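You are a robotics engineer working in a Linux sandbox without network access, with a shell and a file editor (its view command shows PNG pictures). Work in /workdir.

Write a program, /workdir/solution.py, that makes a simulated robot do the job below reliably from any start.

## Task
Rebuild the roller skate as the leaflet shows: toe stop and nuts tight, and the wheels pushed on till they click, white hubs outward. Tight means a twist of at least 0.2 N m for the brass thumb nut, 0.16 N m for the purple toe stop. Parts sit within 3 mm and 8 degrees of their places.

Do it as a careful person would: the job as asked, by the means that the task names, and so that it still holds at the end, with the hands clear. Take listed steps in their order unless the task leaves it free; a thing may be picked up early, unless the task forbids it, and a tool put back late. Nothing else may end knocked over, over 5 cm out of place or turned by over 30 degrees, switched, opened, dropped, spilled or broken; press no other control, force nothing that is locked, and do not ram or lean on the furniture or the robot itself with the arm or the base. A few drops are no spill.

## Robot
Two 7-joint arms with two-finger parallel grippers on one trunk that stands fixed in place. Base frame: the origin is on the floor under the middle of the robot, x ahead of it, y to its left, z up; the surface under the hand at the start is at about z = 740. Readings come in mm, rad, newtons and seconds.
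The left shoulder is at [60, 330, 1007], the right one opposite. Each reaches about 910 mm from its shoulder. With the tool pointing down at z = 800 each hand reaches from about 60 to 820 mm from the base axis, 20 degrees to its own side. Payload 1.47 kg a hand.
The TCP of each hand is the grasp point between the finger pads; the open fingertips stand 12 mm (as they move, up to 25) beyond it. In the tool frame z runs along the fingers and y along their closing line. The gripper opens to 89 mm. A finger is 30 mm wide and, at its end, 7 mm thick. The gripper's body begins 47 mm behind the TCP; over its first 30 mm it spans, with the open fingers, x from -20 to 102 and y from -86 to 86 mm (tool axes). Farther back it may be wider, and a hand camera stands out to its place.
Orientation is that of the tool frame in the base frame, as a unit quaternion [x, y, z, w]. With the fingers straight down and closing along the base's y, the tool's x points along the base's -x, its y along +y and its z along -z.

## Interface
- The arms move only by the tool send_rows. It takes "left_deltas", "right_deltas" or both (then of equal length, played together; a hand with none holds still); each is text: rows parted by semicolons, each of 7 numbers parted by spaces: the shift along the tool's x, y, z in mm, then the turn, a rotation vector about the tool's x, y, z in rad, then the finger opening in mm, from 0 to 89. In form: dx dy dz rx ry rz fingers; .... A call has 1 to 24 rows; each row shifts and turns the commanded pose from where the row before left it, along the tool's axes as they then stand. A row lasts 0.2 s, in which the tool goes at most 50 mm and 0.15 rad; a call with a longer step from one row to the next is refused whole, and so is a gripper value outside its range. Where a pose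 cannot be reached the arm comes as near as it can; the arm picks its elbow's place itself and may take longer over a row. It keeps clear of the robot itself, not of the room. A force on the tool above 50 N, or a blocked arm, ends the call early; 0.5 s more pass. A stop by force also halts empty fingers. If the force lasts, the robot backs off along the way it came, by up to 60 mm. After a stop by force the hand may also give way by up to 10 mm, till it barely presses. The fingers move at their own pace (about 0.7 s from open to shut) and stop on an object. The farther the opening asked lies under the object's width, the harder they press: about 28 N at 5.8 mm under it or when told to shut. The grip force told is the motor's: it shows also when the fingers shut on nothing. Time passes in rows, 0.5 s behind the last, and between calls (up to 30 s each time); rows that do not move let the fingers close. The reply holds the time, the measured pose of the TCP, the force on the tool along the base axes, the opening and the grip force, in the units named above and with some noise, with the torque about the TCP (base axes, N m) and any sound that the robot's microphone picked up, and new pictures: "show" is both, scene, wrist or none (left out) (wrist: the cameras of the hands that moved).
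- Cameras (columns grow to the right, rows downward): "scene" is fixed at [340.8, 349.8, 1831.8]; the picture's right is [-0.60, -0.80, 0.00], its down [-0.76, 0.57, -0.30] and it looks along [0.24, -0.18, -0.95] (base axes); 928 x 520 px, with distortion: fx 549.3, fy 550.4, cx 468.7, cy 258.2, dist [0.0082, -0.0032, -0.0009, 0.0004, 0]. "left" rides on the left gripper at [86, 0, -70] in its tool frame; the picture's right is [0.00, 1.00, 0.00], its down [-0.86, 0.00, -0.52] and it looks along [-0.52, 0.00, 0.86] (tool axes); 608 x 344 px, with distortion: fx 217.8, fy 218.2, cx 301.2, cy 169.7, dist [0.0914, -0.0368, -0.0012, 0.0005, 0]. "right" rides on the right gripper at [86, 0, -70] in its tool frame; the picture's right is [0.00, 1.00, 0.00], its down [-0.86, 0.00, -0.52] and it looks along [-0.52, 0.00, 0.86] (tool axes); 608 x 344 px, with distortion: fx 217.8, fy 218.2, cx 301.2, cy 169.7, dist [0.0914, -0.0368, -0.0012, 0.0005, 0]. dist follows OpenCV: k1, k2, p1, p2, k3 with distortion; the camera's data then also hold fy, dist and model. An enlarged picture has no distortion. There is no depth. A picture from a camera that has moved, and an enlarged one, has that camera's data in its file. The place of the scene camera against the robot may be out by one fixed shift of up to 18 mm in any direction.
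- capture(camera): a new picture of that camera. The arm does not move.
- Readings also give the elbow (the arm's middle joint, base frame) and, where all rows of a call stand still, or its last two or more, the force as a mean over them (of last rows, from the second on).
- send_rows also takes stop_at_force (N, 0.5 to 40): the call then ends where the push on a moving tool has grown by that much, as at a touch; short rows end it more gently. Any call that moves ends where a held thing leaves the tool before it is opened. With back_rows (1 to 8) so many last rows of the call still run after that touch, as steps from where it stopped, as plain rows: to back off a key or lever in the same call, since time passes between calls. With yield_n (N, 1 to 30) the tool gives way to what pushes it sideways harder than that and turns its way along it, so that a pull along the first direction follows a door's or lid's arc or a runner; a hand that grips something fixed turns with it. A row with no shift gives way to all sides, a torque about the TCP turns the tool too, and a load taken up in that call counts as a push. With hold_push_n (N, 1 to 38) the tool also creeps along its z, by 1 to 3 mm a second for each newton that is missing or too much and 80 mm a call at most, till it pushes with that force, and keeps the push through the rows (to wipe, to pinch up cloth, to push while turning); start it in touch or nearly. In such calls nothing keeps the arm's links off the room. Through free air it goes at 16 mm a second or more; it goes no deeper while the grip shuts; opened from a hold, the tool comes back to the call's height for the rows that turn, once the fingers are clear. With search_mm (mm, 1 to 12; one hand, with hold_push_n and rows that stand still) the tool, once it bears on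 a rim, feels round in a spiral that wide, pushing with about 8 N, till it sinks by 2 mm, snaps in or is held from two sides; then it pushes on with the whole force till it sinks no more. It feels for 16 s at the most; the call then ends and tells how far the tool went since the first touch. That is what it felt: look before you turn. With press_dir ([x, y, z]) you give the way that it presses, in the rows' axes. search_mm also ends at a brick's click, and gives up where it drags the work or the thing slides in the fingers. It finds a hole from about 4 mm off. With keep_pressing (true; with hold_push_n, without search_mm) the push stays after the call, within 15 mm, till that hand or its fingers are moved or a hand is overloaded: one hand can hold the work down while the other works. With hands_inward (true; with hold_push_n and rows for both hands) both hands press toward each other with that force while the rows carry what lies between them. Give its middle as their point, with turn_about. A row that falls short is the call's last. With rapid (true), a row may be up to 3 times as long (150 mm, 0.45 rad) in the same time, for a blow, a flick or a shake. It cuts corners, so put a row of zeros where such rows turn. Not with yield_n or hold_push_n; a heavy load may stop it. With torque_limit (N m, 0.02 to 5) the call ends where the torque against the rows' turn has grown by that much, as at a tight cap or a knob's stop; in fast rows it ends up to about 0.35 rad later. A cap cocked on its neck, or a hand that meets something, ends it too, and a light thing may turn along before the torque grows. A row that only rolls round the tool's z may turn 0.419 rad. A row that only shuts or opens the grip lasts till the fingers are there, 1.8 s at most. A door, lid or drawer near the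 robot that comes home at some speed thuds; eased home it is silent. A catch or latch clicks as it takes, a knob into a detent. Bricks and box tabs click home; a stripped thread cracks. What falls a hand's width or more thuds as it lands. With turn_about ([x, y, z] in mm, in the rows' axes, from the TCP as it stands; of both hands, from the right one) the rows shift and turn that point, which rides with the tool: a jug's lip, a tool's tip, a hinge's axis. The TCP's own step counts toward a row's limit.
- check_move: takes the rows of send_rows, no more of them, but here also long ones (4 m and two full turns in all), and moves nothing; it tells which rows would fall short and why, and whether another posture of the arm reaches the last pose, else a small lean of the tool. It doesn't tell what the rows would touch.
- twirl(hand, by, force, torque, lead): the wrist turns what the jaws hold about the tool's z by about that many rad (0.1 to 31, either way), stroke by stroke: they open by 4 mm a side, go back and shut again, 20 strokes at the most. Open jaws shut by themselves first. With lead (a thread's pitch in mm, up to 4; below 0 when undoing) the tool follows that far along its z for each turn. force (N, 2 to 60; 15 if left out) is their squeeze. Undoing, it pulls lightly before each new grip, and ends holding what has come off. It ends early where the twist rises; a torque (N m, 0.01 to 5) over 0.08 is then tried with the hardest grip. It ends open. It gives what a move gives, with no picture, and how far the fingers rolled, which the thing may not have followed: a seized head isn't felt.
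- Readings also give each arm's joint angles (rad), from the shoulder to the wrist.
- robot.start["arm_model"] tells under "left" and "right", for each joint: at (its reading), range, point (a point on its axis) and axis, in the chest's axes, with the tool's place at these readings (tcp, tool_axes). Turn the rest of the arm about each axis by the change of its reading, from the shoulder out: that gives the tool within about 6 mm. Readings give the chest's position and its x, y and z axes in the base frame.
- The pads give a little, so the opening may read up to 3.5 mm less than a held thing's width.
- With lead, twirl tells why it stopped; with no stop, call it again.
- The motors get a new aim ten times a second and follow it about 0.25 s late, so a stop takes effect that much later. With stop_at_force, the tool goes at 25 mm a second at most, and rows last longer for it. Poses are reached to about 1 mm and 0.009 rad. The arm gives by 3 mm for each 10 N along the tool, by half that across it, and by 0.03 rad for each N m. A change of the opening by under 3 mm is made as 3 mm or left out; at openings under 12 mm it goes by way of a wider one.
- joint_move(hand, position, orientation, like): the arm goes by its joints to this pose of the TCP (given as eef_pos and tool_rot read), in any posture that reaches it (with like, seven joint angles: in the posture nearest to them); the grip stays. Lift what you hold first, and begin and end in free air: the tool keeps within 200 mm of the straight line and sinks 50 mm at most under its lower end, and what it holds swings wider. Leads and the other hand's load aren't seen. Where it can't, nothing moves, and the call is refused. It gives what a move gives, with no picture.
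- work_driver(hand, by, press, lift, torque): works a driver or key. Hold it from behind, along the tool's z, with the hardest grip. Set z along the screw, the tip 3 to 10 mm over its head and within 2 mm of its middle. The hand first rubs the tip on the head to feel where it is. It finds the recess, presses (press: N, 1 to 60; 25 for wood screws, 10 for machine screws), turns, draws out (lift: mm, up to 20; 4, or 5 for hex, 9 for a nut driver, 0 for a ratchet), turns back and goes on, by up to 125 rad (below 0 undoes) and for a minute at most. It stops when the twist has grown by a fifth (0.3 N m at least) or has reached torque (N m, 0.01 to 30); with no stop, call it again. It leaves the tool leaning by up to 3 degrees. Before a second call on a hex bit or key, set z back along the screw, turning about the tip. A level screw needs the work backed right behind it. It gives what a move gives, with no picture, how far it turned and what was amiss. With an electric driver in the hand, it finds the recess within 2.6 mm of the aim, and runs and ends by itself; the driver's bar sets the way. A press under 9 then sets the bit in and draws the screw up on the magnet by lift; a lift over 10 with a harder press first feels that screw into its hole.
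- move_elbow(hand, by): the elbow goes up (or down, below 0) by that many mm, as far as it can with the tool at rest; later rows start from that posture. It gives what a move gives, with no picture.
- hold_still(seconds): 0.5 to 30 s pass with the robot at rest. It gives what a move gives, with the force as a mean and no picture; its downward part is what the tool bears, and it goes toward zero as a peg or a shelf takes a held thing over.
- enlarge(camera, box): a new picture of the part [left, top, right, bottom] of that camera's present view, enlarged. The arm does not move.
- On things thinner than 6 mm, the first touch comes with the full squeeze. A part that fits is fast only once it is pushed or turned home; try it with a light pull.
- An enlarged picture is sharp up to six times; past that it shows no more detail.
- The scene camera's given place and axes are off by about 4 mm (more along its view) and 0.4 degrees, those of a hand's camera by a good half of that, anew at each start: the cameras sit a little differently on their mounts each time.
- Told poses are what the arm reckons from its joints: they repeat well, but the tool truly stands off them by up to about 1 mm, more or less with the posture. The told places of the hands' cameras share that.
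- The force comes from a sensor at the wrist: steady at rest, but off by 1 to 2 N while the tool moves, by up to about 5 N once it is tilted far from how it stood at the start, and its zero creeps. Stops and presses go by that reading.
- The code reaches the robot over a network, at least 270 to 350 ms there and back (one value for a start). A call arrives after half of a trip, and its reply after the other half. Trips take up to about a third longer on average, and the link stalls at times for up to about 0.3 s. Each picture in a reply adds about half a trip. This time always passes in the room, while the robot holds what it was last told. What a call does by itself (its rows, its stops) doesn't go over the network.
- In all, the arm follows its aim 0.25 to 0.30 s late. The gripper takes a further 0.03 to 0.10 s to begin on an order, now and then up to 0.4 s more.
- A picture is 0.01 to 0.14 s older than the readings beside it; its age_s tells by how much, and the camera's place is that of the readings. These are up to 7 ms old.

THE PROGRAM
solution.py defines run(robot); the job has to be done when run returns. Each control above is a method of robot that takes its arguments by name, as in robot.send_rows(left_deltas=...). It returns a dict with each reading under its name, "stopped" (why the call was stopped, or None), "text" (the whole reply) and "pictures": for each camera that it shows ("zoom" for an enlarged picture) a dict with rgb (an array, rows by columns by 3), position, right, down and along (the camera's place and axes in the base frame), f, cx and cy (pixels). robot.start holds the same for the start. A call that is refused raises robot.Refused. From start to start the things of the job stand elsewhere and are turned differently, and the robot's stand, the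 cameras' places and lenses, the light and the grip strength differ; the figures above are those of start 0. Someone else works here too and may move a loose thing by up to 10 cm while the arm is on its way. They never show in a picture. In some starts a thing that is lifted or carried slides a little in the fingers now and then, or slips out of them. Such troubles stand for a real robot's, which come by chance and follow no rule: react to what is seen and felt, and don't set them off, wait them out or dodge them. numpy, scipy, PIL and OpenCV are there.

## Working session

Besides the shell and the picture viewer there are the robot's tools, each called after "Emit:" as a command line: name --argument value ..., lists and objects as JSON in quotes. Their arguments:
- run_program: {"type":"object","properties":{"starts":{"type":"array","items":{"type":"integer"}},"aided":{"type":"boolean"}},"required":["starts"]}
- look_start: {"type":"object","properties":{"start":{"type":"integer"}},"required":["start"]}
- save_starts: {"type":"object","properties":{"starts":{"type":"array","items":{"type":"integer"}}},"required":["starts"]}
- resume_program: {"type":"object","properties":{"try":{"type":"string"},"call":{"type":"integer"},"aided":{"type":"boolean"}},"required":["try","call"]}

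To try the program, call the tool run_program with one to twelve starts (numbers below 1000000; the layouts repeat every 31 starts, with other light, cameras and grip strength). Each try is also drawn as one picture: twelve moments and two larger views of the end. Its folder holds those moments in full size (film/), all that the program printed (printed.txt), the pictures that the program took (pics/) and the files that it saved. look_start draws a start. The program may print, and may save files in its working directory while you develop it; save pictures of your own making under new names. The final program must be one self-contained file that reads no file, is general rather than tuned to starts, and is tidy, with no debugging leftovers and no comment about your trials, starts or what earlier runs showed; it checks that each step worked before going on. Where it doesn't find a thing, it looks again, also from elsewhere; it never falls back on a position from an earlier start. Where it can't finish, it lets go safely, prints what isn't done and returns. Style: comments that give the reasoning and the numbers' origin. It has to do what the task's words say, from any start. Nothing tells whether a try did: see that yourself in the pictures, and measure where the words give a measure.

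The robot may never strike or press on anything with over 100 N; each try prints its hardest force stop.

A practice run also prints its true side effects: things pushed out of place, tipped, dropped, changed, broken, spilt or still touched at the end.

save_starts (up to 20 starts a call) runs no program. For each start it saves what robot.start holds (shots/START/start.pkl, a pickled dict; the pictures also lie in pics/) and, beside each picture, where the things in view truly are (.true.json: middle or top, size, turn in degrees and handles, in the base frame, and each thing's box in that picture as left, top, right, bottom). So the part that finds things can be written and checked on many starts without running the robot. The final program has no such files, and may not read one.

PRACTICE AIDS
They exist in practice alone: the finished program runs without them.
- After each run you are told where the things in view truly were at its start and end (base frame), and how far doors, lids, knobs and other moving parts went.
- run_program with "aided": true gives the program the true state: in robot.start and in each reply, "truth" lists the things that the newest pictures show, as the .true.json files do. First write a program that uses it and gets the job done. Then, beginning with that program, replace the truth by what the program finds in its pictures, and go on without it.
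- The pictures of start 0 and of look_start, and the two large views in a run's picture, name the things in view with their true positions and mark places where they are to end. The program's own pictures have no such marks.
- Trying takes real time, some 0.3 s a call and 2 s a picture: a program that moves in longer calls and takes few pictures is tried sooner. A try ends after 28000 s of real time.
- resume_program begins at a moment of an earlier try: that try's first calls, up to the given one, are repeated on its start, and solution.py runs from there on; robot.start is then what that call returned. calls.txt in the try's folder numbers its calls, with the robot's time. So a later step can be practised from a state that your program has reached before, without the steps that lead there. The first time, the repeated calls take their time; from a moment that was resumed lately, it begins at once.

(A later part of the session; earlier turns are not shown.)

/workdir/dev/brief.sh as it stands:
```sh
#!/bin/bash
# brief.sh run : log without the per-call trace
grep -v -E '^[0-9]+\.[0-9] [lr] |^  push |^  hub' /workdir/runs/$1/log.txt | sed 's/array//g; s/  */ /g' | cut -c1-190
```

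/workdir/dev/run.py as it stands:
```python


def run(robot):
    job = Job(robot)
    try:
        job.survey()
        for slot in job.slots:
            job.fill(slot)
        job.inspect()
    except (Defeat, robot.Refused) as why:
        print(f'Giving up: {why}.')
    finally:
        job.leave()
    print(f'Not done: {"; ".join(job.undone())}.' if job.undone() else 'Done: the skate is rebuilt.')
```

```bash
cd /workdir/dev; grep -A24 -m1 'stops so far: 1' ../runs/059_start115/log.txt | cut -c1-420
```

```text
714.0 l press<slide_on<attempt p[757.4 108.  990.8] F[ 3.7 -3.1 -0.3] M[-0.15 -0.17 -0.01] g25.6 q0.6 0.8 -0.2 1.1 -0.6 1.1 1.4 stops so far: 1, the hardest at 50 N stopped in row 2 (left hand): the force on the tool passed its limit at 50 N (the readings are from after the stop); the commanded pose is now the measured one
715.0 l move<ease<press p[757.6 107.9 990.8] F[-3.5  0.1 -0.7] M[-0.17 -0.13  0.02] g25.6 q0.6 0.8 -0.2 1.1 -0.6 1.1 1.4 stops so far: 1, the hardest at 50 N
716.0 l move<ease<press p[757.5 107.9 990.8] F[-1.  -0.1 -1.5] M[-0.21 -0.11  0.04] g25.6 q0.6 0.8 -0.2 1.1 -0.6 1.1 1.4 stops so far: 1, the hardest at 50 N
  felt 7.5 [1.26 1.56 7.5 ]
717.0 l fingers<screw<attempt p[757.6 107.9 990.8] F[-1.3 -0.2 -2.6] M[-0.13 -0.07  0.06] g25.6 q0.6 0.8 -0.2 1.1 -0.6 1.1 1.4 stops so far: 1, the hardest at 50 N
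721.3 l move<turn<screw p[759.2 113.1 990.4] F[ 1.1 -2.4  0.5] M[-0.1  -0.01  0.05] g25.6 q-0.4 0.9 0.9 1.2 -0.1 0.9 -1.0 stops so far: 1, the hardest at 50 N
  stroke 8.7 False 110 [-1.82 -1.87  8.3 ] F [ 1.1 -2.4  0.5] 25.6
723.0 l fingers<screw<attempt p[759.2 113.  990.3] F[-0.5  0.1 -0.1] M[ 0.02 -0.06  0.05] g36.8 q-0.4 0.9 0.9 1.2 -0.1 0.9 -1.0 stops so far: 1, the hardest at 50 N
725.6 l move<turn<screw p[756.2 107.4 991.8] F[-0.7  0.5  0. ] M[-0.05 -0.1  -0.01] g36.8 q0.6 0.8 -0.3 1.1 -0.5 1.1 1.4 stops so far: 1, the hardest at 50 N
726.9 l move<feel_top<screw p[ 756.2  107.6 1005. ] F[-0.6  0.5  0.2] M[-0.06 -0.08 -0.01] g36.8 q0.6 0.8 -0.3 1.1 -0.5 1.1 1.3 stops so far: 1, the hardest at 50 N
728.3 l fingers<feel_top<screw p[ 756.2  107.6 1004.8] F[-0.6  0.4  0.2] M[-0.06 -0.07  0.  ] g0.0 q0.6 0.8 -0.3 1.1 -0.5 1.1 1.3 stops so far: 1, the hardest at 50 N
730.8 l press<feel_top<screw p[756.6 107.1 995.6] F[-3.1  0.5  6. ] M[-0.15 -0.07  0.02] g0.0 q0.6 0.8 -0.3 1.1 -0.5 1.1 1.4 stops so far: 1, the hardest at 50 N
731.8 l move<ease<press p[756.4 107.3 995.6] F[1.6 0.1 3.8] M[-0.06 -0.14 -0.01] g0.0 q0.6 0.8 -0.3 1.1 -0.5 1.1 1.4 stops so far: 1, the hardest at 50 N
732.8 l move<ease<press p[756.5 107.2 995.5] F[-0.2  0.1  3.4] M[-0.02 -0.09  0.02] g0.0 q0.6 0.8 -0.3 1.1 -0.5 1.1 1.4 stops so far: 1, the hardest at 50 N
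733.8 l move<ease<press p[756.6 107.2 995.5] F[-0.3  0.2  1.4] M[-0.05 -0.13 -0.01] g0.0 q0.6 0.8 -0.3 1.1 -0.5 1.1 1.4 stops so far: 1, the hardest at 50 N
734.9 l move<feel_top<screw p[756.7 107.2 995.7] F[ 0.   0.1 -4.6] M[-0.11 -0.04  0.01] g0.0 q0.6 0.8 -0.3 1.1 -0.5 1.1 1.3 stops so far: 1, the hardest at 50 N
736.3 l fingers<feel_top<screw p[757.1 107.  999.7] F[-0.7  0.4  0.5] M[-0.07 -0.07  0.  ] g36.8 q0.6 0.8 -0.3 1.1 -0.5 1.1 1.3 stops so far: 1, the hardest at 50 N
  top -3.72
737.4 l move<turn<screw p[757.3 107.7 989.1] F[-0.7  0.5  0.4] M[-0.08 -0.07  0.  ] g36.8 q0.6 0.8 -0.3 1.1 -0.5 1.1 1.4 stops so far: 1, the hardest at 50 N
738.6 l fingers<screw<attempt p[757.2 107.7 988.3] F[-0.5  0.7  0.5] M[-0.11 -0.04 -0.02] g25.6 q0.6 0.8 -0.3 1.1 -0.5 1.1 1.4 stops so far: 1, the hardest at 50 N
742.4 l move<turn<screw p[758.6 113.5 987.9] F[-1.2 -2.1  0.8] M[0.01 0.02 0.04] g25.6 q-0.4 0.9 0.9 1.2 -0.1 0.9 -1.0 stops so far: 1, the hardest at 50 N
  stroke 8.24 False 110 [-2.24 -1.6   7.7 ] F [-1.2 -2.1  0.8] 25.6
743.6 l fingers<screw<attempt p[759.2 116.3 987. ] F[-0.1  0.5  0.2] M[ 0.01 -0.01  0.01] g36.8 q-0.4 0.9 0.9 1.2 -0.1 0.9 -1.0 stops so far: 1, the hardest at 50 N
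746.3 l move<turn<screw p[757.4 107.6 988.2] F[-0.6  0.6  0.5] M[-0.09 -0.04  0.  ] g36.8 q0.7 0.8 -0.3 1.1 -0.5 1.0 1.4 stops so far: 1, the hardest at 50 N
747.5 l fingers<screw<attempt p[757.4 107.7 988.5] F[-0.7  0.6  0.7] M[-0.11 -0.04 -0.02] g25.9 q0.7 0.8 -0.3 1.1 -0.5 1.0 1.4 stops so far: 1, the hardest at 50 N
```

```bash
cd /workdir/dev; ./brief.sh 059_start111 | grep -v -E '^ step|^ stroke|^ tightened' | cut -c1-170 | head -150; grep -c . ../runs/059_start111/log.txt
```

```text
calib left 0.62 [1.98 3.13 2.24]
calib right 0.51 [-1.89 1.57 -1.34]
skate 0.75 [718.44 108.3 902.93] [-0.01 0.04 0.11]
board 1 0.51 [675.71 390.52 751. ] [0. 0. 9.31]
board -1 0.68 [ 709.92 -231.53 750.85] [-0. 0. -2.7]
 wide toe stop [579.1 132.84 755. ] [[573.0, 125.0, 756.0]]
 stray 0.84 [572.99 125.25 757.04] [ 0. -0.04 1. ]
 two looks 0.73 [573.14 126.12 755.15] [ 0. -0. 1.] leaning 0.74 [573.3 126.12 755.1 ] [0.01 0.02 1. ]
 air -0.4
 room 0.0 True
CHECKPOINT 26
== toe stop: left cost 8.62 from [573.15 126.12 755.57] z [ 0.76 -0.13 -0.64] -> [ 0.59 -0.49 -0.64] arc 80
 pick toe stop 0.76 (([573.3 , 126.69, 756.46]), ([0.15, 0.57, 0.89]), ([-0., -0., -0.]))
 held 0.58 [-0.47 0.18 -0.11] [-0.01 -0.03 0. ] slid 0.63 [0.38 0.17 0.29] [ 0.03 -4.82 -0.02]
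 host 0.77 [-0.43 0.45 0.01] pin 0.75 [ 0.05 -0.07 -0. ]
 felt 4.37 [-0.67 1.05 4.37]
 top -3.04
 top 2.24
 top 0.31
 seated 0.67 [ 1. -1.27 0.3 ] [-0.67 -1.47 -0. ]
CHECKPOINT 647
== lower rear steel washer: left cost 2.16 from [693.51 281.96 761.5 ] z [ 0.32 -0.39 -0.87] -> [ 0.47 -0.17 -0.87] arc 0
 pick steel washer 0.76 (([691.91, 280.98, 762.53]), ([-1.6 , -0.99, 1.03]), ([0., 0., 0.]))
 held 0.75 [-1.23 -0.37 0.07] [-0. 0.09 -0. ] slid 0.76 [-1.26 -0.37 0.03] [-0.17 0.84 0.01]
 host 0.72 [ 0.72 -0.1 1.11] pin 0.59 [0.13 0.01 0. ]
 pressed 47.76 [-0.84 0.32 45.66]
 felt -1.13 [-1.44 0.66 -1.13]
 seated 0.69 [-0.81 -0.44 -0.23] [-0.41 -0.17 0. ]
CHECKPOINT 664
== lower front steel washer: right cost 2.07 from [ 707.32 -286.47 761.35] z [ 0.3 -0.4 -0.87] -> [ 0.38 0.32 -0.87] arc 0
 pick steel washer 0.75 (([ 707.7 , -286.83, 761.35]), ([ 0.38, -0.36, -0.01]), ([ 0., 0., -0.]))
 held 0.81 [ 0.81 -0.17 -0.04] [-0.01 0.02 -0. ] slid 0.81 [ 0.75 -0.17 -0.25] [-0.1 0.45 0.01]
 host 0.74 [-0.91 1.75 -0.15] pin 0.69 [ 0.02 -0.04 0. ]
 pressed 0.2 [ 0.11 -0.22 0.2 ]
 seated 0.71 [-0.69 -0.26 0.05] [ 0.14 -0.44 0. ]
CHECKPOINT 681
== rear orange cushion: left cost 1.97 from [684.61 336.24 757. ] z [ 0.32 -0.39 -0.87] -> [ 0.47 -0.17 -0.87] arc 0
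 pick orange cushion 0.67 (([683.17, 335.58, 757.5 ]), ([-1.44, -0.66, 0.5 ]), ([-0., -0., 0.]))
 held 0.69 [-1.03 -0.18 -0.04] [-0.03 0.07 -0. ] slid 0.73 [-1.38 -0.21 -1.16] [-0.2 0.45 -0.01]
 host 0.69 [ 0.14 -0.1 0.56] pin 0.54 [ 0.11 -0.04 0. ]
 pressed 43.01 [-0.34 0.83 38.71]
 felt -0.48 [-1.03 0.92 -0.48]
 seated 0.7 [0.21 0.02 1.11] [ 0.76 -2.1 -0. ]
CHECKPOINT 697
== front orange cushion: right cost 2.23 from [ 712.51 -176.59 756.85] z [ 0.42 -0.27 -0.87] -> [ 0.38 0.32 -0.87] arc 0
 pick orange cushion 0.75 (([ 712.7 , -176.98, 756.81]), ([ 0.19, -0.38, -0.05]), ([ 0., -0., -0.]))
 held 0.66 [ 1.1 0.2 -0.11] [-0. 0.03 -0. ] slid 0.72 [-0. 0.31 -3.05] [ 0.96 3.51 -0.01]
 host 0.69 [-1.06 1.95 -0.12] pin 0.69 [ 0.02 -0.04 0. ]
 pressed 0.3 [ 0.48 -0.15 0.3 ]
 seated 0.67 [-0.85 -0.01 -0.08] [ 0.06 -0.29 -0. ]
CHECKPOINT 711
== rear truck: left cost 2.49 from [549.25 438.7 778.2 ] z [ 0.37 -0.29 -0.88] -> [ 0.32 -0.34 -0.88] arc 0
 pick truck 0.6 (([547.47, 438.91, 778.44]), ([-1.79, 0.22, 0.23]), ([ 0. , 0. , -0.14]))
rear truck: the truck slipped out of the fingers; trying again
 stock blue cushion 0.79 [675.71 390.52 756.5 ] [-0.54 -0.57 0.58]
 stock steel washer 0.73 [666.82 444.79 761.5 ] [-0.23 -0.36 1.31]
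 stock brass thumb nut 0.79 [657.43 502.03 756.5 ] [ 0.25 -0.49 0.92]
 stock wheel 0.6 [590.37 262.02 781. ] [-1.37 -0.41 -0.5 ]
 stock wheel 0.67 [579.37 329.12 781. ] [-0.84 -0.5 0.14]
 stock steel washer 0.78 [ 715.11 -121.66 761.35] [ 0.27 -0.19 0.45]
 stock blue cushion 0.82 [ 709.92 -231.53 756.35] [ 0.12 -0.04 0.69]
 stock brass thumb nut 0.8 [ 704.59 -344.41 756.35] [ 0.14 -0.26 1.4 ]
 stock truck 0.84 [ 589.84 -293.94 778.05] [ 0.32 -0.14 0.51]
 stock wheel 0.7 [ 610.37 -113.7 780.85] [ 0.46 -0.35 -2. ]
 stock wheel 0.64 [ 607.16 -181.63 780.85] [ 0.15 -0.15 -1.94]
 wide truck [547.68 439.08 755. ] [[533.0, 594.0, 762.0], [434.0, 360.0, 762.0], [520.0, 318.0, 762.0]]
 stray 0.55 [561.79 616.59 758.66] [-0.86 -0.12 0.49]
 two looks 0.35 [563.41 625.75 734.52] [ 0.31 -0.02 -0.95] leaning 0.42 [562.14 620.96 748.42] [-0.84 -0.16 0.52]
 air -36.2
 room -36.2 True
 stray 0.38 [446.94 357.28 780.23] [-0.99 -0.07 -0.08]
 two looks 0.33 [441.31 352.41 765.68] [-1. -0.05 0.02] leaning 0.33 [441.43 352.55 765.79] [-1. -0.05 0.02]
 air -15.8
 room -15.8 True
 stray 0.24 [578.7 276.13 781.67] [-0.02 0.41 -0.91]
 wide truck [547.9 382.97 755. ] [[428.0, 316.0, 762.0], [536.0, 236.0, 762.0]]
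 stray 0.38 [447. 319.67 780.3 ] [-1. -0.03 -0.08]
 two looks 0.34 [441.67 316.08 765.07] [-1. -0.05 0.01] leaning 0.34 [444.43 316.71 766.77] [-0.99 -0.06 -0.11]
 air -16.5
 room -16.5 True
 wide truck [547.54 565.97 755. ] [[534.0, 600.0, 762.0], [431.0, 450.0, 762.0], [649.0, 552.0, 762.0]]
 stray 0.63 [562.47 620.19 744.54] [ 0.38 0.02 -0.93]
 two looks 0.61 [562.86 620.02 746.65] [ 0.37 -0.03 -0.93] leaning 0.61 [562.84 620. 746.75] [ 0.38 -0.03 -0.93]
 air -3.6
 room 0.0 True
== rear truck: left cost 3.62 from [ 589.84 -293.94 778.05] z [ 0.45 -0.36 -0.81] -> [ 0.47 -0.34 -0.81] arc 0
 pick truck 0.79 (([ 589.96, -295.41, 778.11]), ([ 0.12, -1.47, 0.06]), ([ 0. , -0. , 0.17]))
 held 0.64 [0.41 0.49 0.31] [-0.07 0.03 0.17] slid 0.69 [ 0.81 0.58 -0.38] [0.92 1.21 0.93]
 host 0.73 [-0.56 -0.22 0.13] pin 0.32 [-0.33 -0.03 -0. ]
 pressed -0.13 [0.27 0.1 0.16]
 seated 0.64 [-0.78 -0.14 -0.33] [-0.8 -0.02 0.47]
CHECKPOINT 786
== turn over truck: left cost 13.05 w 7.2 z [ 0.23 0.05 -0.97] [658.76 -51.82 993.99] 
 pick truck 0.52 (([562.94, 621.26, 750.6 ]), ([0.13, 1.55, 0.37]), ([0. , 0. , 1.11]))
 held 0.56 [-0.26 0.35 0. ] [-0.14 0.07 -0.29] slid 0.61 [-0.4 0.3 -0.03] [-1.45 0.95 -0.25]
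 handed 13.6 [0.9 0.8 2.1] [ 0.6 -0.6 -0.8] [-0.5 0.43 0.55]
 lay down right 7.0 [498.47 119.33 764.15] [0. 0. 1.]
 stock blue cushion 0.8 [675.71 390.52 756.5 ] [-0.55 -0.66 0.58]
 stock steel washer 0.72 [666.82 444.79 761.5 ] [-0.26 -0.36 1.23]
 stock brass thumb nut 0.79 [657.43 502.03 756.5 ] [ 0.52 -0.39 0.9 ]
 stock wheel 0.63 [590.37 262.02 781. ] [-1.63 -0.5 -0.25]
 stock wheel 0.68 [579.37 329.12 781. ] [-0.76 -0.27 0.15]
 stock steel washer 0.78 [ 715.11 -121.66 761.35] [ 0.47 -0.4 0.57]
 stock blue cushion 0.83 [ 709.92 -231.53 756.35] [-0.14 -0.26 0.55]
 stock brass thumb nut 0.81 [ 704.59 -344.41 756.35] [ 0.37 -0.04 1.42]
 stock wheel 0.65 [ 610.37 -113.7 780.85] [ 0.47 -0.06 -1.91]
 stock wheel 0.65 [ 607.16 -181.63 780.85] [ 0.25 -0.4 -1.79]
 wide truck [498.47 119.33 755. ] [[490.0, 116.0, 762.0], [394.0, 66.0, 762.0], [352.0, 128.0, 762.0], [537.0, 225.0, 762.0], [432.0, 2.0, 762.0]]
 stray 0.62 [496.03 113.46 749.68] [ 0.38 -0.39 0.84]
 two looks 0.63 [496.03 113.44 750.21] [ 0.38 -0.41 0.83] leaning 0.63 [496.05 113.42 750.13] [ 0.38 -0.4 0.83]
 air -0.4
 room 0.0 True
== front truck: left cost 2.39 from [496.01 113.44 750.59] z [ 0.22 -0.09 -0.97] -> [ 0.16 -0.34 -0.93] arc 0
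 pick truck 0.7 (([496.34, 115.85, 750.31]), ([ 0.32, 2.42, -0.27]), ([-0. , -0. , -0.06]))
 held 0.68 [-0.6 -1.07 0.31] [ 0.01 -0.03 0.19] slid 0.69 [-0.61 -1.16 0.21] [-0.46 -0.15 0.41]
 host 0.68 [-1.19 -0.08 -0.02] pin 0.28 [ 0. -0.04 -0. ]
 pressed -0.01 [-0.23 -0.6 -0. ]
 seated 0.67 [-0.23 0.21 0.02] [-0.55 -0.28 -0.23]
CHECKPOINT 857
== rear blue cushion: left cost 2.23 from [675.71 390.52 756.5 ] z [ 0.31 -0.56 -0.77] -> [ 0.63 0.11 -0.77] arc 0
 pick blue cushion 0.59 (([674. , 390.01, 757.02]), ([-1.72, -0.51, 0.51]), ([0., 0., 0.]))
 held 0.77 [-1.93 -0.17 -0.35] [0. 0.13 0. ] slid 0.79 [-2.02 -0.15 -0.9 ] [ 0.05 0.76 -0.01]
 host 0.82 [0.64 0.26 1.13] pin 0.65 [0.01 0.01 0. ]
 pressed 24.83 [-0.81 1.23 23.73]
 felt -1.91 [-1.29 1.21 -1.91]
 seated 0.64 [-0.61 -0.3 0.04] [-0.5 0.9 0. ]
CHECKPOINT 872
== front blue cushion: right cost 1.72 from [ 709.92 -231.53 756.35] z [ 0.64 0.08 -0.77] -> [ 0.63 0.11 -0.77] arc 0
 pick blue cushion 0.73 (([ 710.42, -231.72, 756.89]), ([ 0.5 , -0.19, 0.53]), ([ 0., -0., -0.]))
 held 0.76 [1.08 0.23 0.13] [0.02 0.03 0. ] slid 0.78 [ 1.02 0.25 -0.54] [ 0.15 0.14 -0.01]
 host 0.79 [-1.33 1.44 -0.76] pin 0.6 [-0.01 -0.07 0. ]
 pressed 12.41 [ 1.37 0.67 10.58]
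 felt 0.69 [ 1.17 -0.08 0.69]
 seated 0.56 [-0.36 -0.28 1.36] [ 1.79 1.49 -0. ]
CHECKPOINT 888
== upper rear steel washer: left cost 1.95 from [666.82 444.79 761.5 ] z [ 0.31 -0.56 -0.77] -> [ 0.6 0.22 -0.77] arc 0
 pick steel washer 0.8 (([665.39, 444.37, 762.76]), ([-1.43, -0.42, 1.25]), ([0., 0., 0.]))
 held 0.73 [-0.73 -0.01 -0.01] [-0. 0.07 0. ] slid 0.76 [-0.72 -0.02 0.24] [-0.23 1.49 -0.01]
 host 0.87 [0.62 0.45 1.39] pin 0.75 [0. 0.01 0. ]
 pressed -1.88 [-0.06 0.97 -1.87]
 seated 0.73 [ 0.16 -0.54 -0.23] [-0.29 0.64 0. ]
CHECKPOINT 906
== upper front steel washer: right cost 1.95 from [ 715.11 -121.66 761.35] z [ 0.47 -0.44 -0.77] -> [ 0.63 0.11 -0.77] arc 0
 pick steel washer 0.82 (([ 715.31, -122.1 , 761.44]), ([ 0.2 , -0.44, 0.09]), ([0., 0., 0.]))
 held 0.76 [ 1. -0.63 0.16] [-0. 0. 0.] slid 0.76 [ 1.02 -0.63 0.24] [-0.12 -0.35 0.01]
 host 0.84 [-1.41 1.53 -0.59] pin 0.67 [-0.06 -0.05 0. ]
 pressed 3.56 [ 1.02 -0.14 2.23]
 felt -0.28 [ 1.08 -0.05 -0.28]
 seated 0.7 [-0.32 -0.3 0.07] [-0.61 -0.81 0. ]
CHECKPOINT 922
1968
```

```bash
cd /workdir/dev; wc -l head.py geo.py models.py arm.py plan.py job.py run.py; cat job.py | sed -n 1,420p
```

```text
     8 head.py
   379 geo.py
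   259 models.py
   182 arm.py
   252 plan.py
   845 job.py
    14 run.py
  1939 total


# ---------------------------------------------------------------- the bench

class Bench:
    """What stands where on the table, and how the arms get about over it."""

    def __init__(self, robot):
        self.robot = robot
        self.arms = [Arm(robot, 'left'), Arm(robot, 'right')]
        self.busy = None        # the arm that is over the work
        self.skate = None       # its pose
        self.boards = []        # their poses
        self.fixtures = [box((-2000, 2000), (-2000, 2000), (0, TABLE_Z))]
        self.parts = []

    def over_pins(self):
        return self.skate[2, 3] + KINGPIN_TOP

    def top_under(self, point):
        on_board = any(s.distance(np.r_[point[:2], TABLE_Z + 1]) < 0 for s in self.fixtures)
        return TABLE_Z + BOARD_THICKNESS * on_board

    def assembly(self):
        """The solids of the skate and of the parts on it."""
        return SKATE.placed(self.skate) + [s for part in self.parts if part.slot for s in part.solids()]

    def solids(self):
        """The solids of all things whose places are known."""
        return self.fixtures + SKATE.placed(self.skate) + [s for p in self.parts if p.T is not None for s in p.solids()]

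    def room(self, kind, T):
        """The gap between a part at T and the nearest thing; below 0 if they overlap."""
        return min(solid.distance(apply(T, kind.skin)).min() for solid in self.solids())

    def high(self):
        """A height of the TCP from which a joint move, which may sink 50 mm, clears the kingpins."""
        return self.over_pins() + 85

    def raised(self, T, points):
        """The pose T, lifted if need be till these points of its frame clear the kingpins."""
        return shifted(T, max(self.over_pins() + 18 - apply(T, points)[:, 2].min(), 0) * Z)

    def way_out(self, kind, T):
        """The shifts that take a part at T out from under the skate, till it can go straight up. Mostly it can."""
        x, _, z = apply(inverse(self.skate), T[:3, 3])
        away = (T[:3, 3] - apply(self.skate, (np.clip(x, -88, 100), 0, 0))) * (1, 1, 0)  # from the sole's middle line
        if z > -50 or np.linalg.norm(away) > 110 + kind.radius:
            return [0 * Z]
        column = apply(T, kind.skin[::3]) + np.arange(25, 230, 12)[:, None, None] * Z
        for aside in range(0, 121, 12):
            if min(solid.distance(column + aside * unit(away)).min() for solid in self.assembly()) > 20:
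                break
        return [0 * Z] + [25 * Z, 25 * Z + aside * unit(away)] * (aside > 0)  # 25 mm lift it over the boards' pegs

    def rise(self, arm):
        """Straight up, and at the end a little inward, for reach."""
        inward = unit((arm.chain.shoulder - arm.aim[:3, 3]) * (1, 1, 0))
        for slanted in (45, 400):  # slanted all the way if the arm is stretched already
            up = self.high() - arm.aim[2, 3]
            straight = shifted(arm.aim, max(up - slanted, 0) * Z)
            if up < 3 or not arm.move(straight, shifted(straight, min(up, slanted) * (Z + 0.6 * inward)), rest=False):
                return

    def park(self, arm, aside=45):
        """Out of the other arm's way: as high as at the start, and some degrees to its own side of the skate."""
        azimuth = bearing(self.skate[:3, 3] - arm.chain.shoulder) + math.copysign(rad(aside), arm.chain.shoulder[1])
        at = arm.chain.shoulder + 420 * spin(azimuth * Z)[:, 0]
        arm.swing(pose((at[0], at[1], TABLE_Z + 370), tilted(azimuth, 0.5)))

    def use(self, arm):
        """Lifts the arm that worked last, and parks it if it is the other one's turn."""
        if self.busy:
            self.rise(self.busy)
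            if self.busy is not arm:
                self.park(self.busy)
        self.busy = arm

    def overlook(self, point):
        """Brings the nearer hand's camera high above the point, leaning so as to look past the fingers."""
        arm = min(self.arms, key=lambda a: np.linalg.norm(point - a.chain.shoulder))
        self.use(arm)
        way = (point - arm.chain.shoulder) * (1, 1, 0)
        R = tilted(bearing(way), 0.45)
        at = arm.chain.shoulder + unit(way) * min(np.linalg.norm(way), 700) - R @ arm.mount[:3, 3]
        arm.swing(pose((at[0], at[1], self.high()), R))
        if arm.opening < OPEN:
            arm.fingers(OPEN)
        return arm

    # ------------------------------------------------------------ finding the kit

    def survey(self):
        """Finds boards and toe stop roughly by their colours, then measures everything from close above."""
        views = [View(picture) for picture in self.robot.start['pictures'].values()]
        spots = [spot for view in views for spot in spot_boards(view)]
        for aside in (45, 25, 60):  # the arms hide things, so all three cameras look again with the arms elsewhere
            self.skate = self.between(spots)
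            for arm in self.arms:
                self.park(arm, aside)
            views += [View(self.robot.capture(camera=name)['pictures'][name]) for name in ('scene', 'left', 'right')]
            spots += [spot for view in views[-3:] for spot in spot_boards(view)]
            if {side for _, _, side in spots} == {-1, 1}:
                break
        for arm in self.arms:
            arm.find_camera()
        self.skate = self.between(spots)
        self.find_skate()
        for side in (1, -1):
            self.find_board([T for _, T, s in sorted(spots, key=lambda spot: -spot[0]) if s == side], side)
        purple = [p for view in views for p in blobs(view, 'purple', TABLE_Z + 20, 600, 2500)]
        toe_stop = Part(TOE_STOP, pose(min(purple, key=lambda p: np.linalg.norm(p - self.skate[:3, 3]),
                                           default=self.skate[:3, 3])))
        self.parts.append(toe_stop)
        self.hunt(toe_stop)

    def between(self, spots):
        """Where to look for the skate first: between the boards, or else a board's length beside the one."""
        best = {side: T for _, T, side in sorted(spots, key=lambda spot: spot[0])}
        points = [apply(T, (0, -300 * side * (len(best) == 1), 0)) for side, T in best.items()]
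        points = points or [arm.T[:3, 3] + 300 * X for arm in self.arms]
        return pose(np.r_[np.mean(points, 0)[:2], TABLE_Z + PLATE_HEIGHT])

    def find_skate(self):
        likeliest = self.skate[:3, 3]
        across = np.cross(Z, unit(likeliest * (1, 1, 0)))
        for aside in (0, 120, -120, 240, -240):
            point = likeliest + aside * across
            arm = self.overlook(point)
            guesses = [pose(point, spin(yaw * Z)) for yaw in np.radians(np.arange(0, 360, 4))]
            _, T = recognise(SKATE, guesses, [arm.look()], 140, (4, 4, 3, 0.002, 0.002, 0.05))
            views = [arm.look(around(apply(T, (x, 0, 25)), 75)) for x in (-65, 55)]
            score, T = best_fit(SKATE, [shifted(T, h * Z) for h in (-3, 0, 3)], views, (3, 3, 3, 0.002, 0.002, 0.02))
            print('skate', round(score, 2), T[:3, 3], deg(T)); [save_fit('skate', v, [(SKATE, T)], f'{score:.2f}') for v in views]  #D
            if score > 0.45:
                self.skate = T
                return
        raise Defeat('the skate is not to be seen')

    def find_board(self, spots, side):
        """Fits a board with all that is on it; a part that is not where it should be shows when it is taken."""
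        parts, board = board_layout(side)
        whole = Shape(board.solids + [s for kind, T in parts for s in kind.shape.placed(T)])
        for spot in spots[:4]:
            # From beyond the wheels the camera sees their hubs as well.
            arm = self.overlook(apply(spot, (-55, side * 60, 0)))
            view = arm.look(apply(spot, [(x, side * y, 0) for x in (-175, 65) for y in (-170, 180)]))
            guesses = [turned(spot, yaw * Z, spot[:3, 3]) for yaw in np.radians(np.arange(-10, 11, 1.5))]
            score, T = recognise(whole, guesses, [view], 40, (4, 4, 0.3, FIXED, FIXED, 0.03))
            print('board', side, round(score, 2), T[:3, 3], deg(T)); save_fit('board', view, [(whole, T)], f'{score:.2f}')  #D
            if score > 0.35:
                self.boards.append(T)
                self.fixtures += board.placed(T)
                self.parts += [Part(kind, white_side_out(view, T @ P) if kind is WHEEL else T @ P) for kind, P in parts]
                return
        raise Defeat('a board of parts is not to be seen')

    def hunt(self, part, on_pin=()):
        """Finds a loose part however it lies: on the table, on the skate, or in one of the poses `on_pin`."""
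        part.T, near, level = None, part.last[:3, 3], TABLE_Z + BOARD_THICKNESS + 5
        # These looks overlap, and see behind the skate for each other.
        points = [np.r_[apply(self.skate, (x, y, 0))[:2], level]
                  for x in (-170, 20, 210) for y in range(-640, 641, 183)]
        points += [np.r_[near[:2], level], self.skate[:3, 3]]
        points.sort(key=lambda point: np.linalg.norm((point - near) * (1, 1, 0.3)))
        score, T = 0.0, None
        for found in (found for point in points for found in self.sightings(part.kind, point, on_pin)):
            score, T = max((score, T), found, key=first)
            if score > 0.48:  # other things imitate a part up to about 0.4
                break
        if score < 0.35:
            raise Defeat(f'a {part.kind.name} is not to be found')
        # A ring's faces are alike. The nut's only look so: it is taken to lie as it was last, till its thread tells.
        up = part.last[:3, 2] if part.kind is NUT else T[:3, 2] if part.kind.two_sided else Z
        part.T = part.last = T if T[:3, 2] @ up >= 0 else T @ OVER

    def in_place(self, part):
        """Whether a loose part is still to be seen where it was."""
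        view = self.overlook(part.T[:3, 3]).look(around(apply(part.T, part.kind.middle), part.kind.radius + 15))
        score, T = recognise(part.kind.shape, [part.T], [view], 5, (3, 3, 2, 0.03, 0.03, 0.03))
        print('  stock', part.kind.name, round(score, 2), part.T[:3, 3], T[:3, 3] - part.T[:3, 3]); save_fit('stock ' + part.kind.name, view, [(part.kind.shape, T)], f'{score:.2f}')  #D
        return score > 0.3

    def round_up(self, on_pin):
        """Finds the missing parts. A heavy one may have knocked others off their places, so all are then checked."""
        missing = [part for part in self.parts if part.T is None]
        suspect = [part for part in self.parts if part.T is not None and not part.slot
                   and any(lost.kind in (TRUCK, WHEEL, TOE_STOP) for lost in missing) and not self.in_place(part)]
        for part in suspect:
            part.T = None
        for part in missing:
            self.hunt(part, on_pin)
        for part in suspect:
            with contextlib.suppress(Defeat):  # it may only be hidden under what fell
                self.hunt(part)
            part.T = part.last

    def sightings(self, kind, point, on_pin):
        """What may be a stray part of this kind round the point, as (support, pose), the likeliest first."""
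        arm, on_skate = self.overlook(point), point[2] > TABLE_Z + 50
        wide, stand = arm.look(around(point, 150)), arm.aim
        known = [s for part in self.parts if part.T is not None and not part.slot for s in part.solids()]
        strange = strangeness(wide, kind, point, self.boards, known + ([] if on_skate else self.assembly()))
        like = [part.T[:3, 3] for part in self.parts if part.kind is kind and part.T is not None]
        if on_skate:  # steel on steel has no tint of its own, so all of the plate is searched
            places = [(list(on_pin), 8)] + [(kind.lies(apply(self.skate, (x, 0, -2))), 50) for x in (-80, 0, 80)]
        else:
            places = [(kind.lies(np.r_[spot[:2], self.top_under(spot)]), 10 + kind.radius / 2)
                      for spot in suspects(wide, strange, kind, point)]
        print('  wide', kind.name, point, [(p[0][0][:3, 3].round()).tolist() for p in places if p[0]]); save_fit('wide ' + kind.name, wide, [])  #D

        def stray(T):
            if kind is WASHER and abs(T[2, 2]) < 0.4:  # any two lines would pass for a washer on its edge
                return False
            uv = wide.project(apply(T, 0.85 * kind.skin + 0.15 * kind.middle))
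            columns, rows = uv[wide.inside(uv)].astype(int).T
            return strange[rows, columns].sum() > 0.2 * len(uv) and all(np.linalg.norm(T[:3, 3] - p) > 12 for p in like)
        for lies, reach in (place for place in places if place[0]):
            view = arm.look(around(apply(lies[0], kind.middle), kind.radius + reach + 8))
            _, T = recognise(kind.shape, lies, [view], reach, LEANING, 3, stray)
            if T is None:
                continue
            score, T = recognise(kind.shape, [T] + kind.tumbles(T), [view], 10, LEANING)
            print('  stray', round(score, 2), T[:3, 3], T[2, :3]); save_fit('stray ' + kind.name, view, [(kind.shape, T)], f'{score:.2f}')  #D
            if score > 0.33:
                score, T = self.measure(kind, T, view, lies)
                print('  room', round(self.room(kind, T), 1), stray(T))  #D
                if stray(T) and abs(self.room(kind, T)) < 6:  # a real part neither floats nor sinks into things
                    yield score, T
                arm.move(stand)

    def measure(self, kind, T, view, lies):
        """A second look from 150 mm aside gives a part's height, and tells if it is level like one of the `lies`."""
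        arm, middle, screens = self.busy, apply(T, kind.middle), self.assembly()
        over, inward = np.r_[middle[:2], view.eye[2]], unit((arm.chain.shoulder - middle) * (1, 1, 0))

        def merit(way):
            """Best along a level hole, to see a wheel's hub; rather inward; and with nothing in between."""
            other = arm.view_from(shifted(arm.aim, over + 150 * way - view.eye))
            hidden = np.any([s.hides(other.eye, apply(T, kind.skin)) for s in screens + other.screens], 0).mean()
            apart = min(np.linalg.norm(other.eye - view.eye) / 50, 3)
            return abs(way @ T[:3, 2]) + 0.5 * way @ inward - 4 * hidden + apart
        arm.move(shifted(arm.aim, over + 150 * max((turn[:3, 0] for turn in TURNS), key=merit) - view.eye))
        views = [view, arm.look(around(middle, kind.radius + 20))]
        along = (middle - view.eye) / (middle[2] - view.eye[2])
        _, T = best_fit(kind.shape, [shifted(T, h * along) for h in range(-15, 36, 5)], views, LEANING, pull=12)
        leaning = recognise(kind.shape, [T] + kind.tumbles(T), views, 8, LEANING)
        middle = apply(leaning[1], kind.middle)
        level = (3, 3, 3) + (0.1 if kind is TRUCK else 0.005,) * 2 + (0.1,)
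        score, T = recognise(kind.shape, [shifted(L, middle - apply(L, kind.middle)) for L in lies], views, 8, level)
        print('  two looks', round(score, 2), T[:3, 3], T[2, :3], 'leaning', round(leaning[0], 2), leaning[1][:3, 3], leaning[1][2, :3])  #D
        leans = leaning[0] > score + 0.05
        score, T = leaning if leans else (score, T)
        lowest = min(apply(T, kind.skin), key=lambda point: point[2])
        air, room = lowest[2] - self.top_under(lowest if leans else middle), self.room(kind, T)
        print('  air', round(air, 1))  #D
        if -6 < air < (0 if leans else 3):  # it rests on a top, whose height is known better
            T = shifted(T, -air * along)
        elif 0 < room < 8:  # it rests on something, and the two looks may be this far out
            T = shifted(T, -room * along)
        [save_fit('stray2 ' + kind.name, v, [(kind.shape, T)], f'{score:.2f}') for v in views]  #D
        if kind is WHEEL:
            T = white_side_out(max(views, key=lambda v: abs(unit(v.eye - middle) @ T[:3, 2])), T)
        return score, T


# ---------------------------------------------------------------- the job

Plan = collections.namedtuple('Plan', 'cost arm grip pick place arc')


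class Job(Bench):
    def __init__(self, robot):
        super().__init__(robot)
        self.slots = leaflet()
        self.held, self.grip = None, None  # the part in the busy hand, and its grip as last measured
        self.failed = []        # the plans that went wrong for the present slot
        self.drags = []         # from where, and which way, parts have been dragged
        self.flaws = []         # what is amiss with parts that are fitted

    # ------------------------------------------------------------ planning

    def seat(self, slot):
        """The pose of a part that sits in the slot."""
        if slot.host is None:
            return self.skate @ slot.T
        return (slot.host.part.T if slot.host.part else self.seat(slot.host)) @ slot.T

    def planner(self, arm, up_to=None):
        """A planner among all that is known; the slots `up_to` this one count as filled."""
        solids = self.solids()
        for slot in self.slots[:self.slots.index(up_to) + 1] if up_to else ():
            solids += [] if slot.part else slot.kind.shape.placed(self.seat(slot))
        return Planner(arm, solids, self.skate[:3, 0])

    def picks(self, arm, part, grips):
        """For each grip, the cost of taking the part so and the part's pose that goes with it."""
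        sides = [part.T] if part.kind.two_sided or part.T[2, 2] > 0.8 else [part.T, part.T @ OVER]
        stands = [side @ turn for side in sides for turn in turns_of(part.kind)]
        *way, out = self.way_out(part.kind, part.T)
        way += [out + h * Z for h in np.linspace(0, self.over_pins() + 50 - part.T[2, 3] - out[2], 7)]
        return [(grip.cost + cost + 2 * sum(plan.arm is arm and plan.grip is grip for plan in self.failed), stands[k])
                for grip, (cost, k) in zip(grips, self.planner(arm).best(part.kind, stands, grips, SPREAD, way))]

    def places(self, arm, slot, grips):
        """For each grip, the cost of fitting the part so, its turn in the slot, and the arc of a screwing stroke."""
        kind, seat, planner, turns = slot.kind, self.seat(slot), self.planner(arm, slot), turns_of(slot.kind)
        if kind in THREADS:
            up = THREADS[kind].length * Z
            found = planner.widest([shifted(seat @ turn, up) for turn in turns], grips, [-up])
            return [(cost, turns[k], arc) for cost, k, arc in found]
        way = [h * seat[:3, 2] for h in np.linspace(0, slot.entry + 15, 3)]
        if kind is WHEEL:
            way += [way[-1] + h * Z for h in (30, 65)]
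        found = planner.best(kind, [seat @ turn for turn in turns], grips, LET_GO, way)
        return [(cost, turns[k], 0.0) for cost, k in found]

    def choose(self, slot, grips):
        """The part for this slot and its plan, such that the like parts still suit the like slots."""
        parts = [p for p in self.parts if p.kind is slot.kind and not p.slot]
        slots = [s for s in self.slots if s.kind is slot.kind and not s.part]
        picks = {arm: [self.picks(arm, part, grips) for part in parts] for arm in self.arms}
        places = {arm: [self.places(arm, s, grips) for s in slots] for arm in self.arms}
        plans = [[min((Plan(pick[0] + place[0], arm, grip, pick[1], *place[1:]) for arm in self.arms
                       for grip, pick, place in zip(grips, picks[arm][i], places[arm][j])),
                      key=first) for j in range(len(slots))] for i in range(len(parts))]
        costs = np.minimum([[plan.cost for plan in row] for row in plans], 1e3)
        costs[:, 0] *= 1.01  # between equals the present slot gets the easier part
        costs[:, 0] -= [1e4 * (part.T[2, 3] > TABLE_Z + 100) for part in parts]  # one lying on the skate goes first
        i = linear_sum_assignment(costs.T)[1][0]
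        return parts[i], plans[i][0]

    def rest(self, arm, grip, slot):
        """Where to lay down a part held so, as (cost, its pose): as upright as can be, near the arm that fits it."""
        kind, planner = slot.kind, self.planner(arm)
        slot.fitter = slot.fitter or min(self.arms, key=lambda a: min(map(first, self.places(a, slot, GRIPS[kind]))))
        spots = [(0, apply(board, (-48, y, 0))) for board in self.boards for y in (-70, 70)]  # a free strip
        spots.append((3, apply(self.skate, (-200, 0, TABLE_Z - self.skate[2, 3]))))  # in easy reach, but near the edge
        shoulder = slot.fitter.chain.shoulder
        rests = [(cost + awkwardness(up) + drop / 3 + 2 * (np.linalg.norm(spot - shoulder) / 550) ** 4,
                  kind.lying(up, spot + drop * Z, yaw)) for up in ups_within_reach(grip)[:4] for cost, spot in spots
                 for drop in (2, 9) for yaw in np.radians(np.arange(0, 360, 30))]
        # What is let go on its rim had better roll along the table than toward its edge.
        rests = [(cost + 6 * abs(T[:3, 2] @ self.skate[:3, 1]), T) for cost, T in rests
                 if planner.room_for(apply(T, kind.skin)) > 1 and len(self.way_out(kind, T)) == 1]
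        if not rests:
            return np.inf, None
        costs, stands = zip(*rests)
        cost, k = planner.best(kind, stands, [grip], LET_GO, [h * Z for h in np.linspace(0, 200, 5)], costs)[0]
        return cost, stands[k]

    def meeting(self, giver, taker, kind, held):
        """How the other hand can take over a part that is `held` so, as (cost, its grip, the part's pose then)."""
        solids = finger_solids(held.width) + finger_solids(held.width + LET_GO) + HAND_BODY
        by_giver = Planner(taker, [s.moved(held.T) for s in solids], np.zeros(3))
        hand, limbs = hand_points(kind.width, kind.width + SPREAD), np.full((2, 3), 1e3)
        # It comes onto the part's top, and from well opposite the first hand.
        grips = [grip._replace(T=turn @ grip.T) for grip in MORE_GRIPS[kind] for turn in turns_of(kind)[::9]]
        grips = [(grip.cost + 3 * (1 + grip.T[:3, 2] @ held.T[:3, 2])
                  + by_giver.crowding(grip.T, limbs, hand, np.outer((0, -30, -70, -130), grip.T[:3, 2])), grip)
                 for grip in grips if grip.T[2, 2] < -0.75 and grip.T[:3, 2] @ held.T[:3, 2] < -0.2]
        # It is passed over the table, in line with the kit, where the farther arm has the shortest way.
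        spots = sorted(apply(self.skate, [(-60, y, 0) for y in range(-480, 481, 80)]),
                       key=lambda spot: max(np.linalg.norm(spot - arm.chain.shoulder) for arm in self.arms))[:3]
        across, best = frame(taker.chain.shoulder - giver.chain.shoulder), (np.inf, None, None)
        for own, grip in sorted(grips, key=first)[:4]:
            hands = [(giver, held.T), (taker, grip.T)]
            hands += [(arm, T @ pose(-130 * Z)) for arm, T in hands]
            points = np.concatenate([apply(T, hand[0][::9]) for _, T in hands])
            line_up = frame(held.T[:3, 2] - grip.T[:3, 2]).T  # the line from wrist to wrist lies about across the robot
            poses = np.array([self.raised(pose(spot, spin(yaw * Z) @ across @ turn[:3, :3] @ line_up), points)
                              for spot in spots for yaw in (-0.5, 0, 0.5) for turn in TURNS])
            costs = own + sum(self.planner(arm).strain(poses @ T)[0] for arm, T in hands) / 2
            costs += (poses[:, 2, 3] - self.over_pins()) / 60  # the lower, the less harm if it falls
            best = min(best, (costs.min(), grip, poses[costs.argmin()]), key=first)
        return best

    # ------------------------------------------------------------ taking and carrying

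    def take(self, part, plan):
        """Looks at the part from close above, where it may have been moved from just now, and grips it."""
        arm, kind, width = plan.arm, part.kind, plan.grip.width
        outline, tips = apply(plan.pick, kind.skin), skin(finger_solids(width), 30)

        def way_in(tool, room):
            """From where the fingertips are `room` over the part and over the tallest one, a wheel on a board."""
            back = [shifted(tool, drawn_back(kind, tool) + shift) for shift in self.way_out(kind, plan.pick)[::-1]]
            up = max(TABLE_Z + 68, outline[:, 2].max()) + room - apply(back[0], tips)[:, 2].min()
            return shifted(back[0], max(up, 0) * Z), *back, tool
        self.use(arm)
        part.T, above = None, way_in(plan.pick @ plan.grip.T, 10)[0]
        arm.swing(shifted(above, max(self.high() - above[2, 3], 0) * Z))
        arm.opening = width + SPREAD
        arm.move(above)
        view = arm.look(np.concatenate([outline + 10 * d for d in (X, -X, Y, -Y)]))
        guesses = [T for _, T in search(kind.shape, plan.pick, view, 12, count=2)]
        yaw = 0.05 if abs(plan.pick[2, 2]) < 0.9 or kind is TRUCK else FIXED
        score, T = best_fit(kind.shape, guesses, [view], (3, 3, 1.5, FIXED, FIXED, yaw))
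        print('  pick', kind.name, round(score, 2), T is not None and (T[:3, 3], T[:3, 3] - plan.pick[:3, 3], deg(T @ inverse(plan.pick)))); save_fit('pick ' + kind.name, view, [(kind.shape, T)] if score else [], f'{score:.2f}')  #D
        self.failed.append(plan)  # should it come to another attempt, that prefers another grip
        if score < 0.35:
            raise Trouble(f'the {kind.name} is not where it was')
        # One picture tells the distance less well than the known height does.
        T = shifted(T, (T[:3, 3] - view.eye) * (plan.pick[2, 3] - T[2, 3]) / (T[2, 3] - view.eye[2]))
        if kind is WHEEL and white_side_out(view, T) is not T:
            part.T = part.last = T @ OVER
            raise Trouble('the wheel has its white hub on the other side')
        tool = T @ plan.grip.T
        if arm.move(*way_in(tool, 0), stop_at_force=5) and np.linalg.norm(arm.T[:3, 3] - tool[:3, 3]) > 2.5:
            raise Trouble(f'the fingers met something over the {kind.name}')
        usual = any(grip is plan.grip for grip in GRIPS[kind])
        if not usual and apply(tool, tips)[:, 2].min() < self.top_under(tool[:3, 3]) + 6:
            # To hold what lies this low, the tips must brush the top. They grow as they shut.
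            arm.press(-Z, 3)
            arm.move(shifted(arm.aim, (fingertip(width) - fingertip(arm.gap) + 0.3) * Z))
        arm.fingers(0)
        self.held, self.grip = part, plan.grip._replace(T=inverse(T) @ arm.T)
        if abs(arm.gap + 1 - width) > 3:
            gap = arm.gap
            self.release(SPREAD)
```

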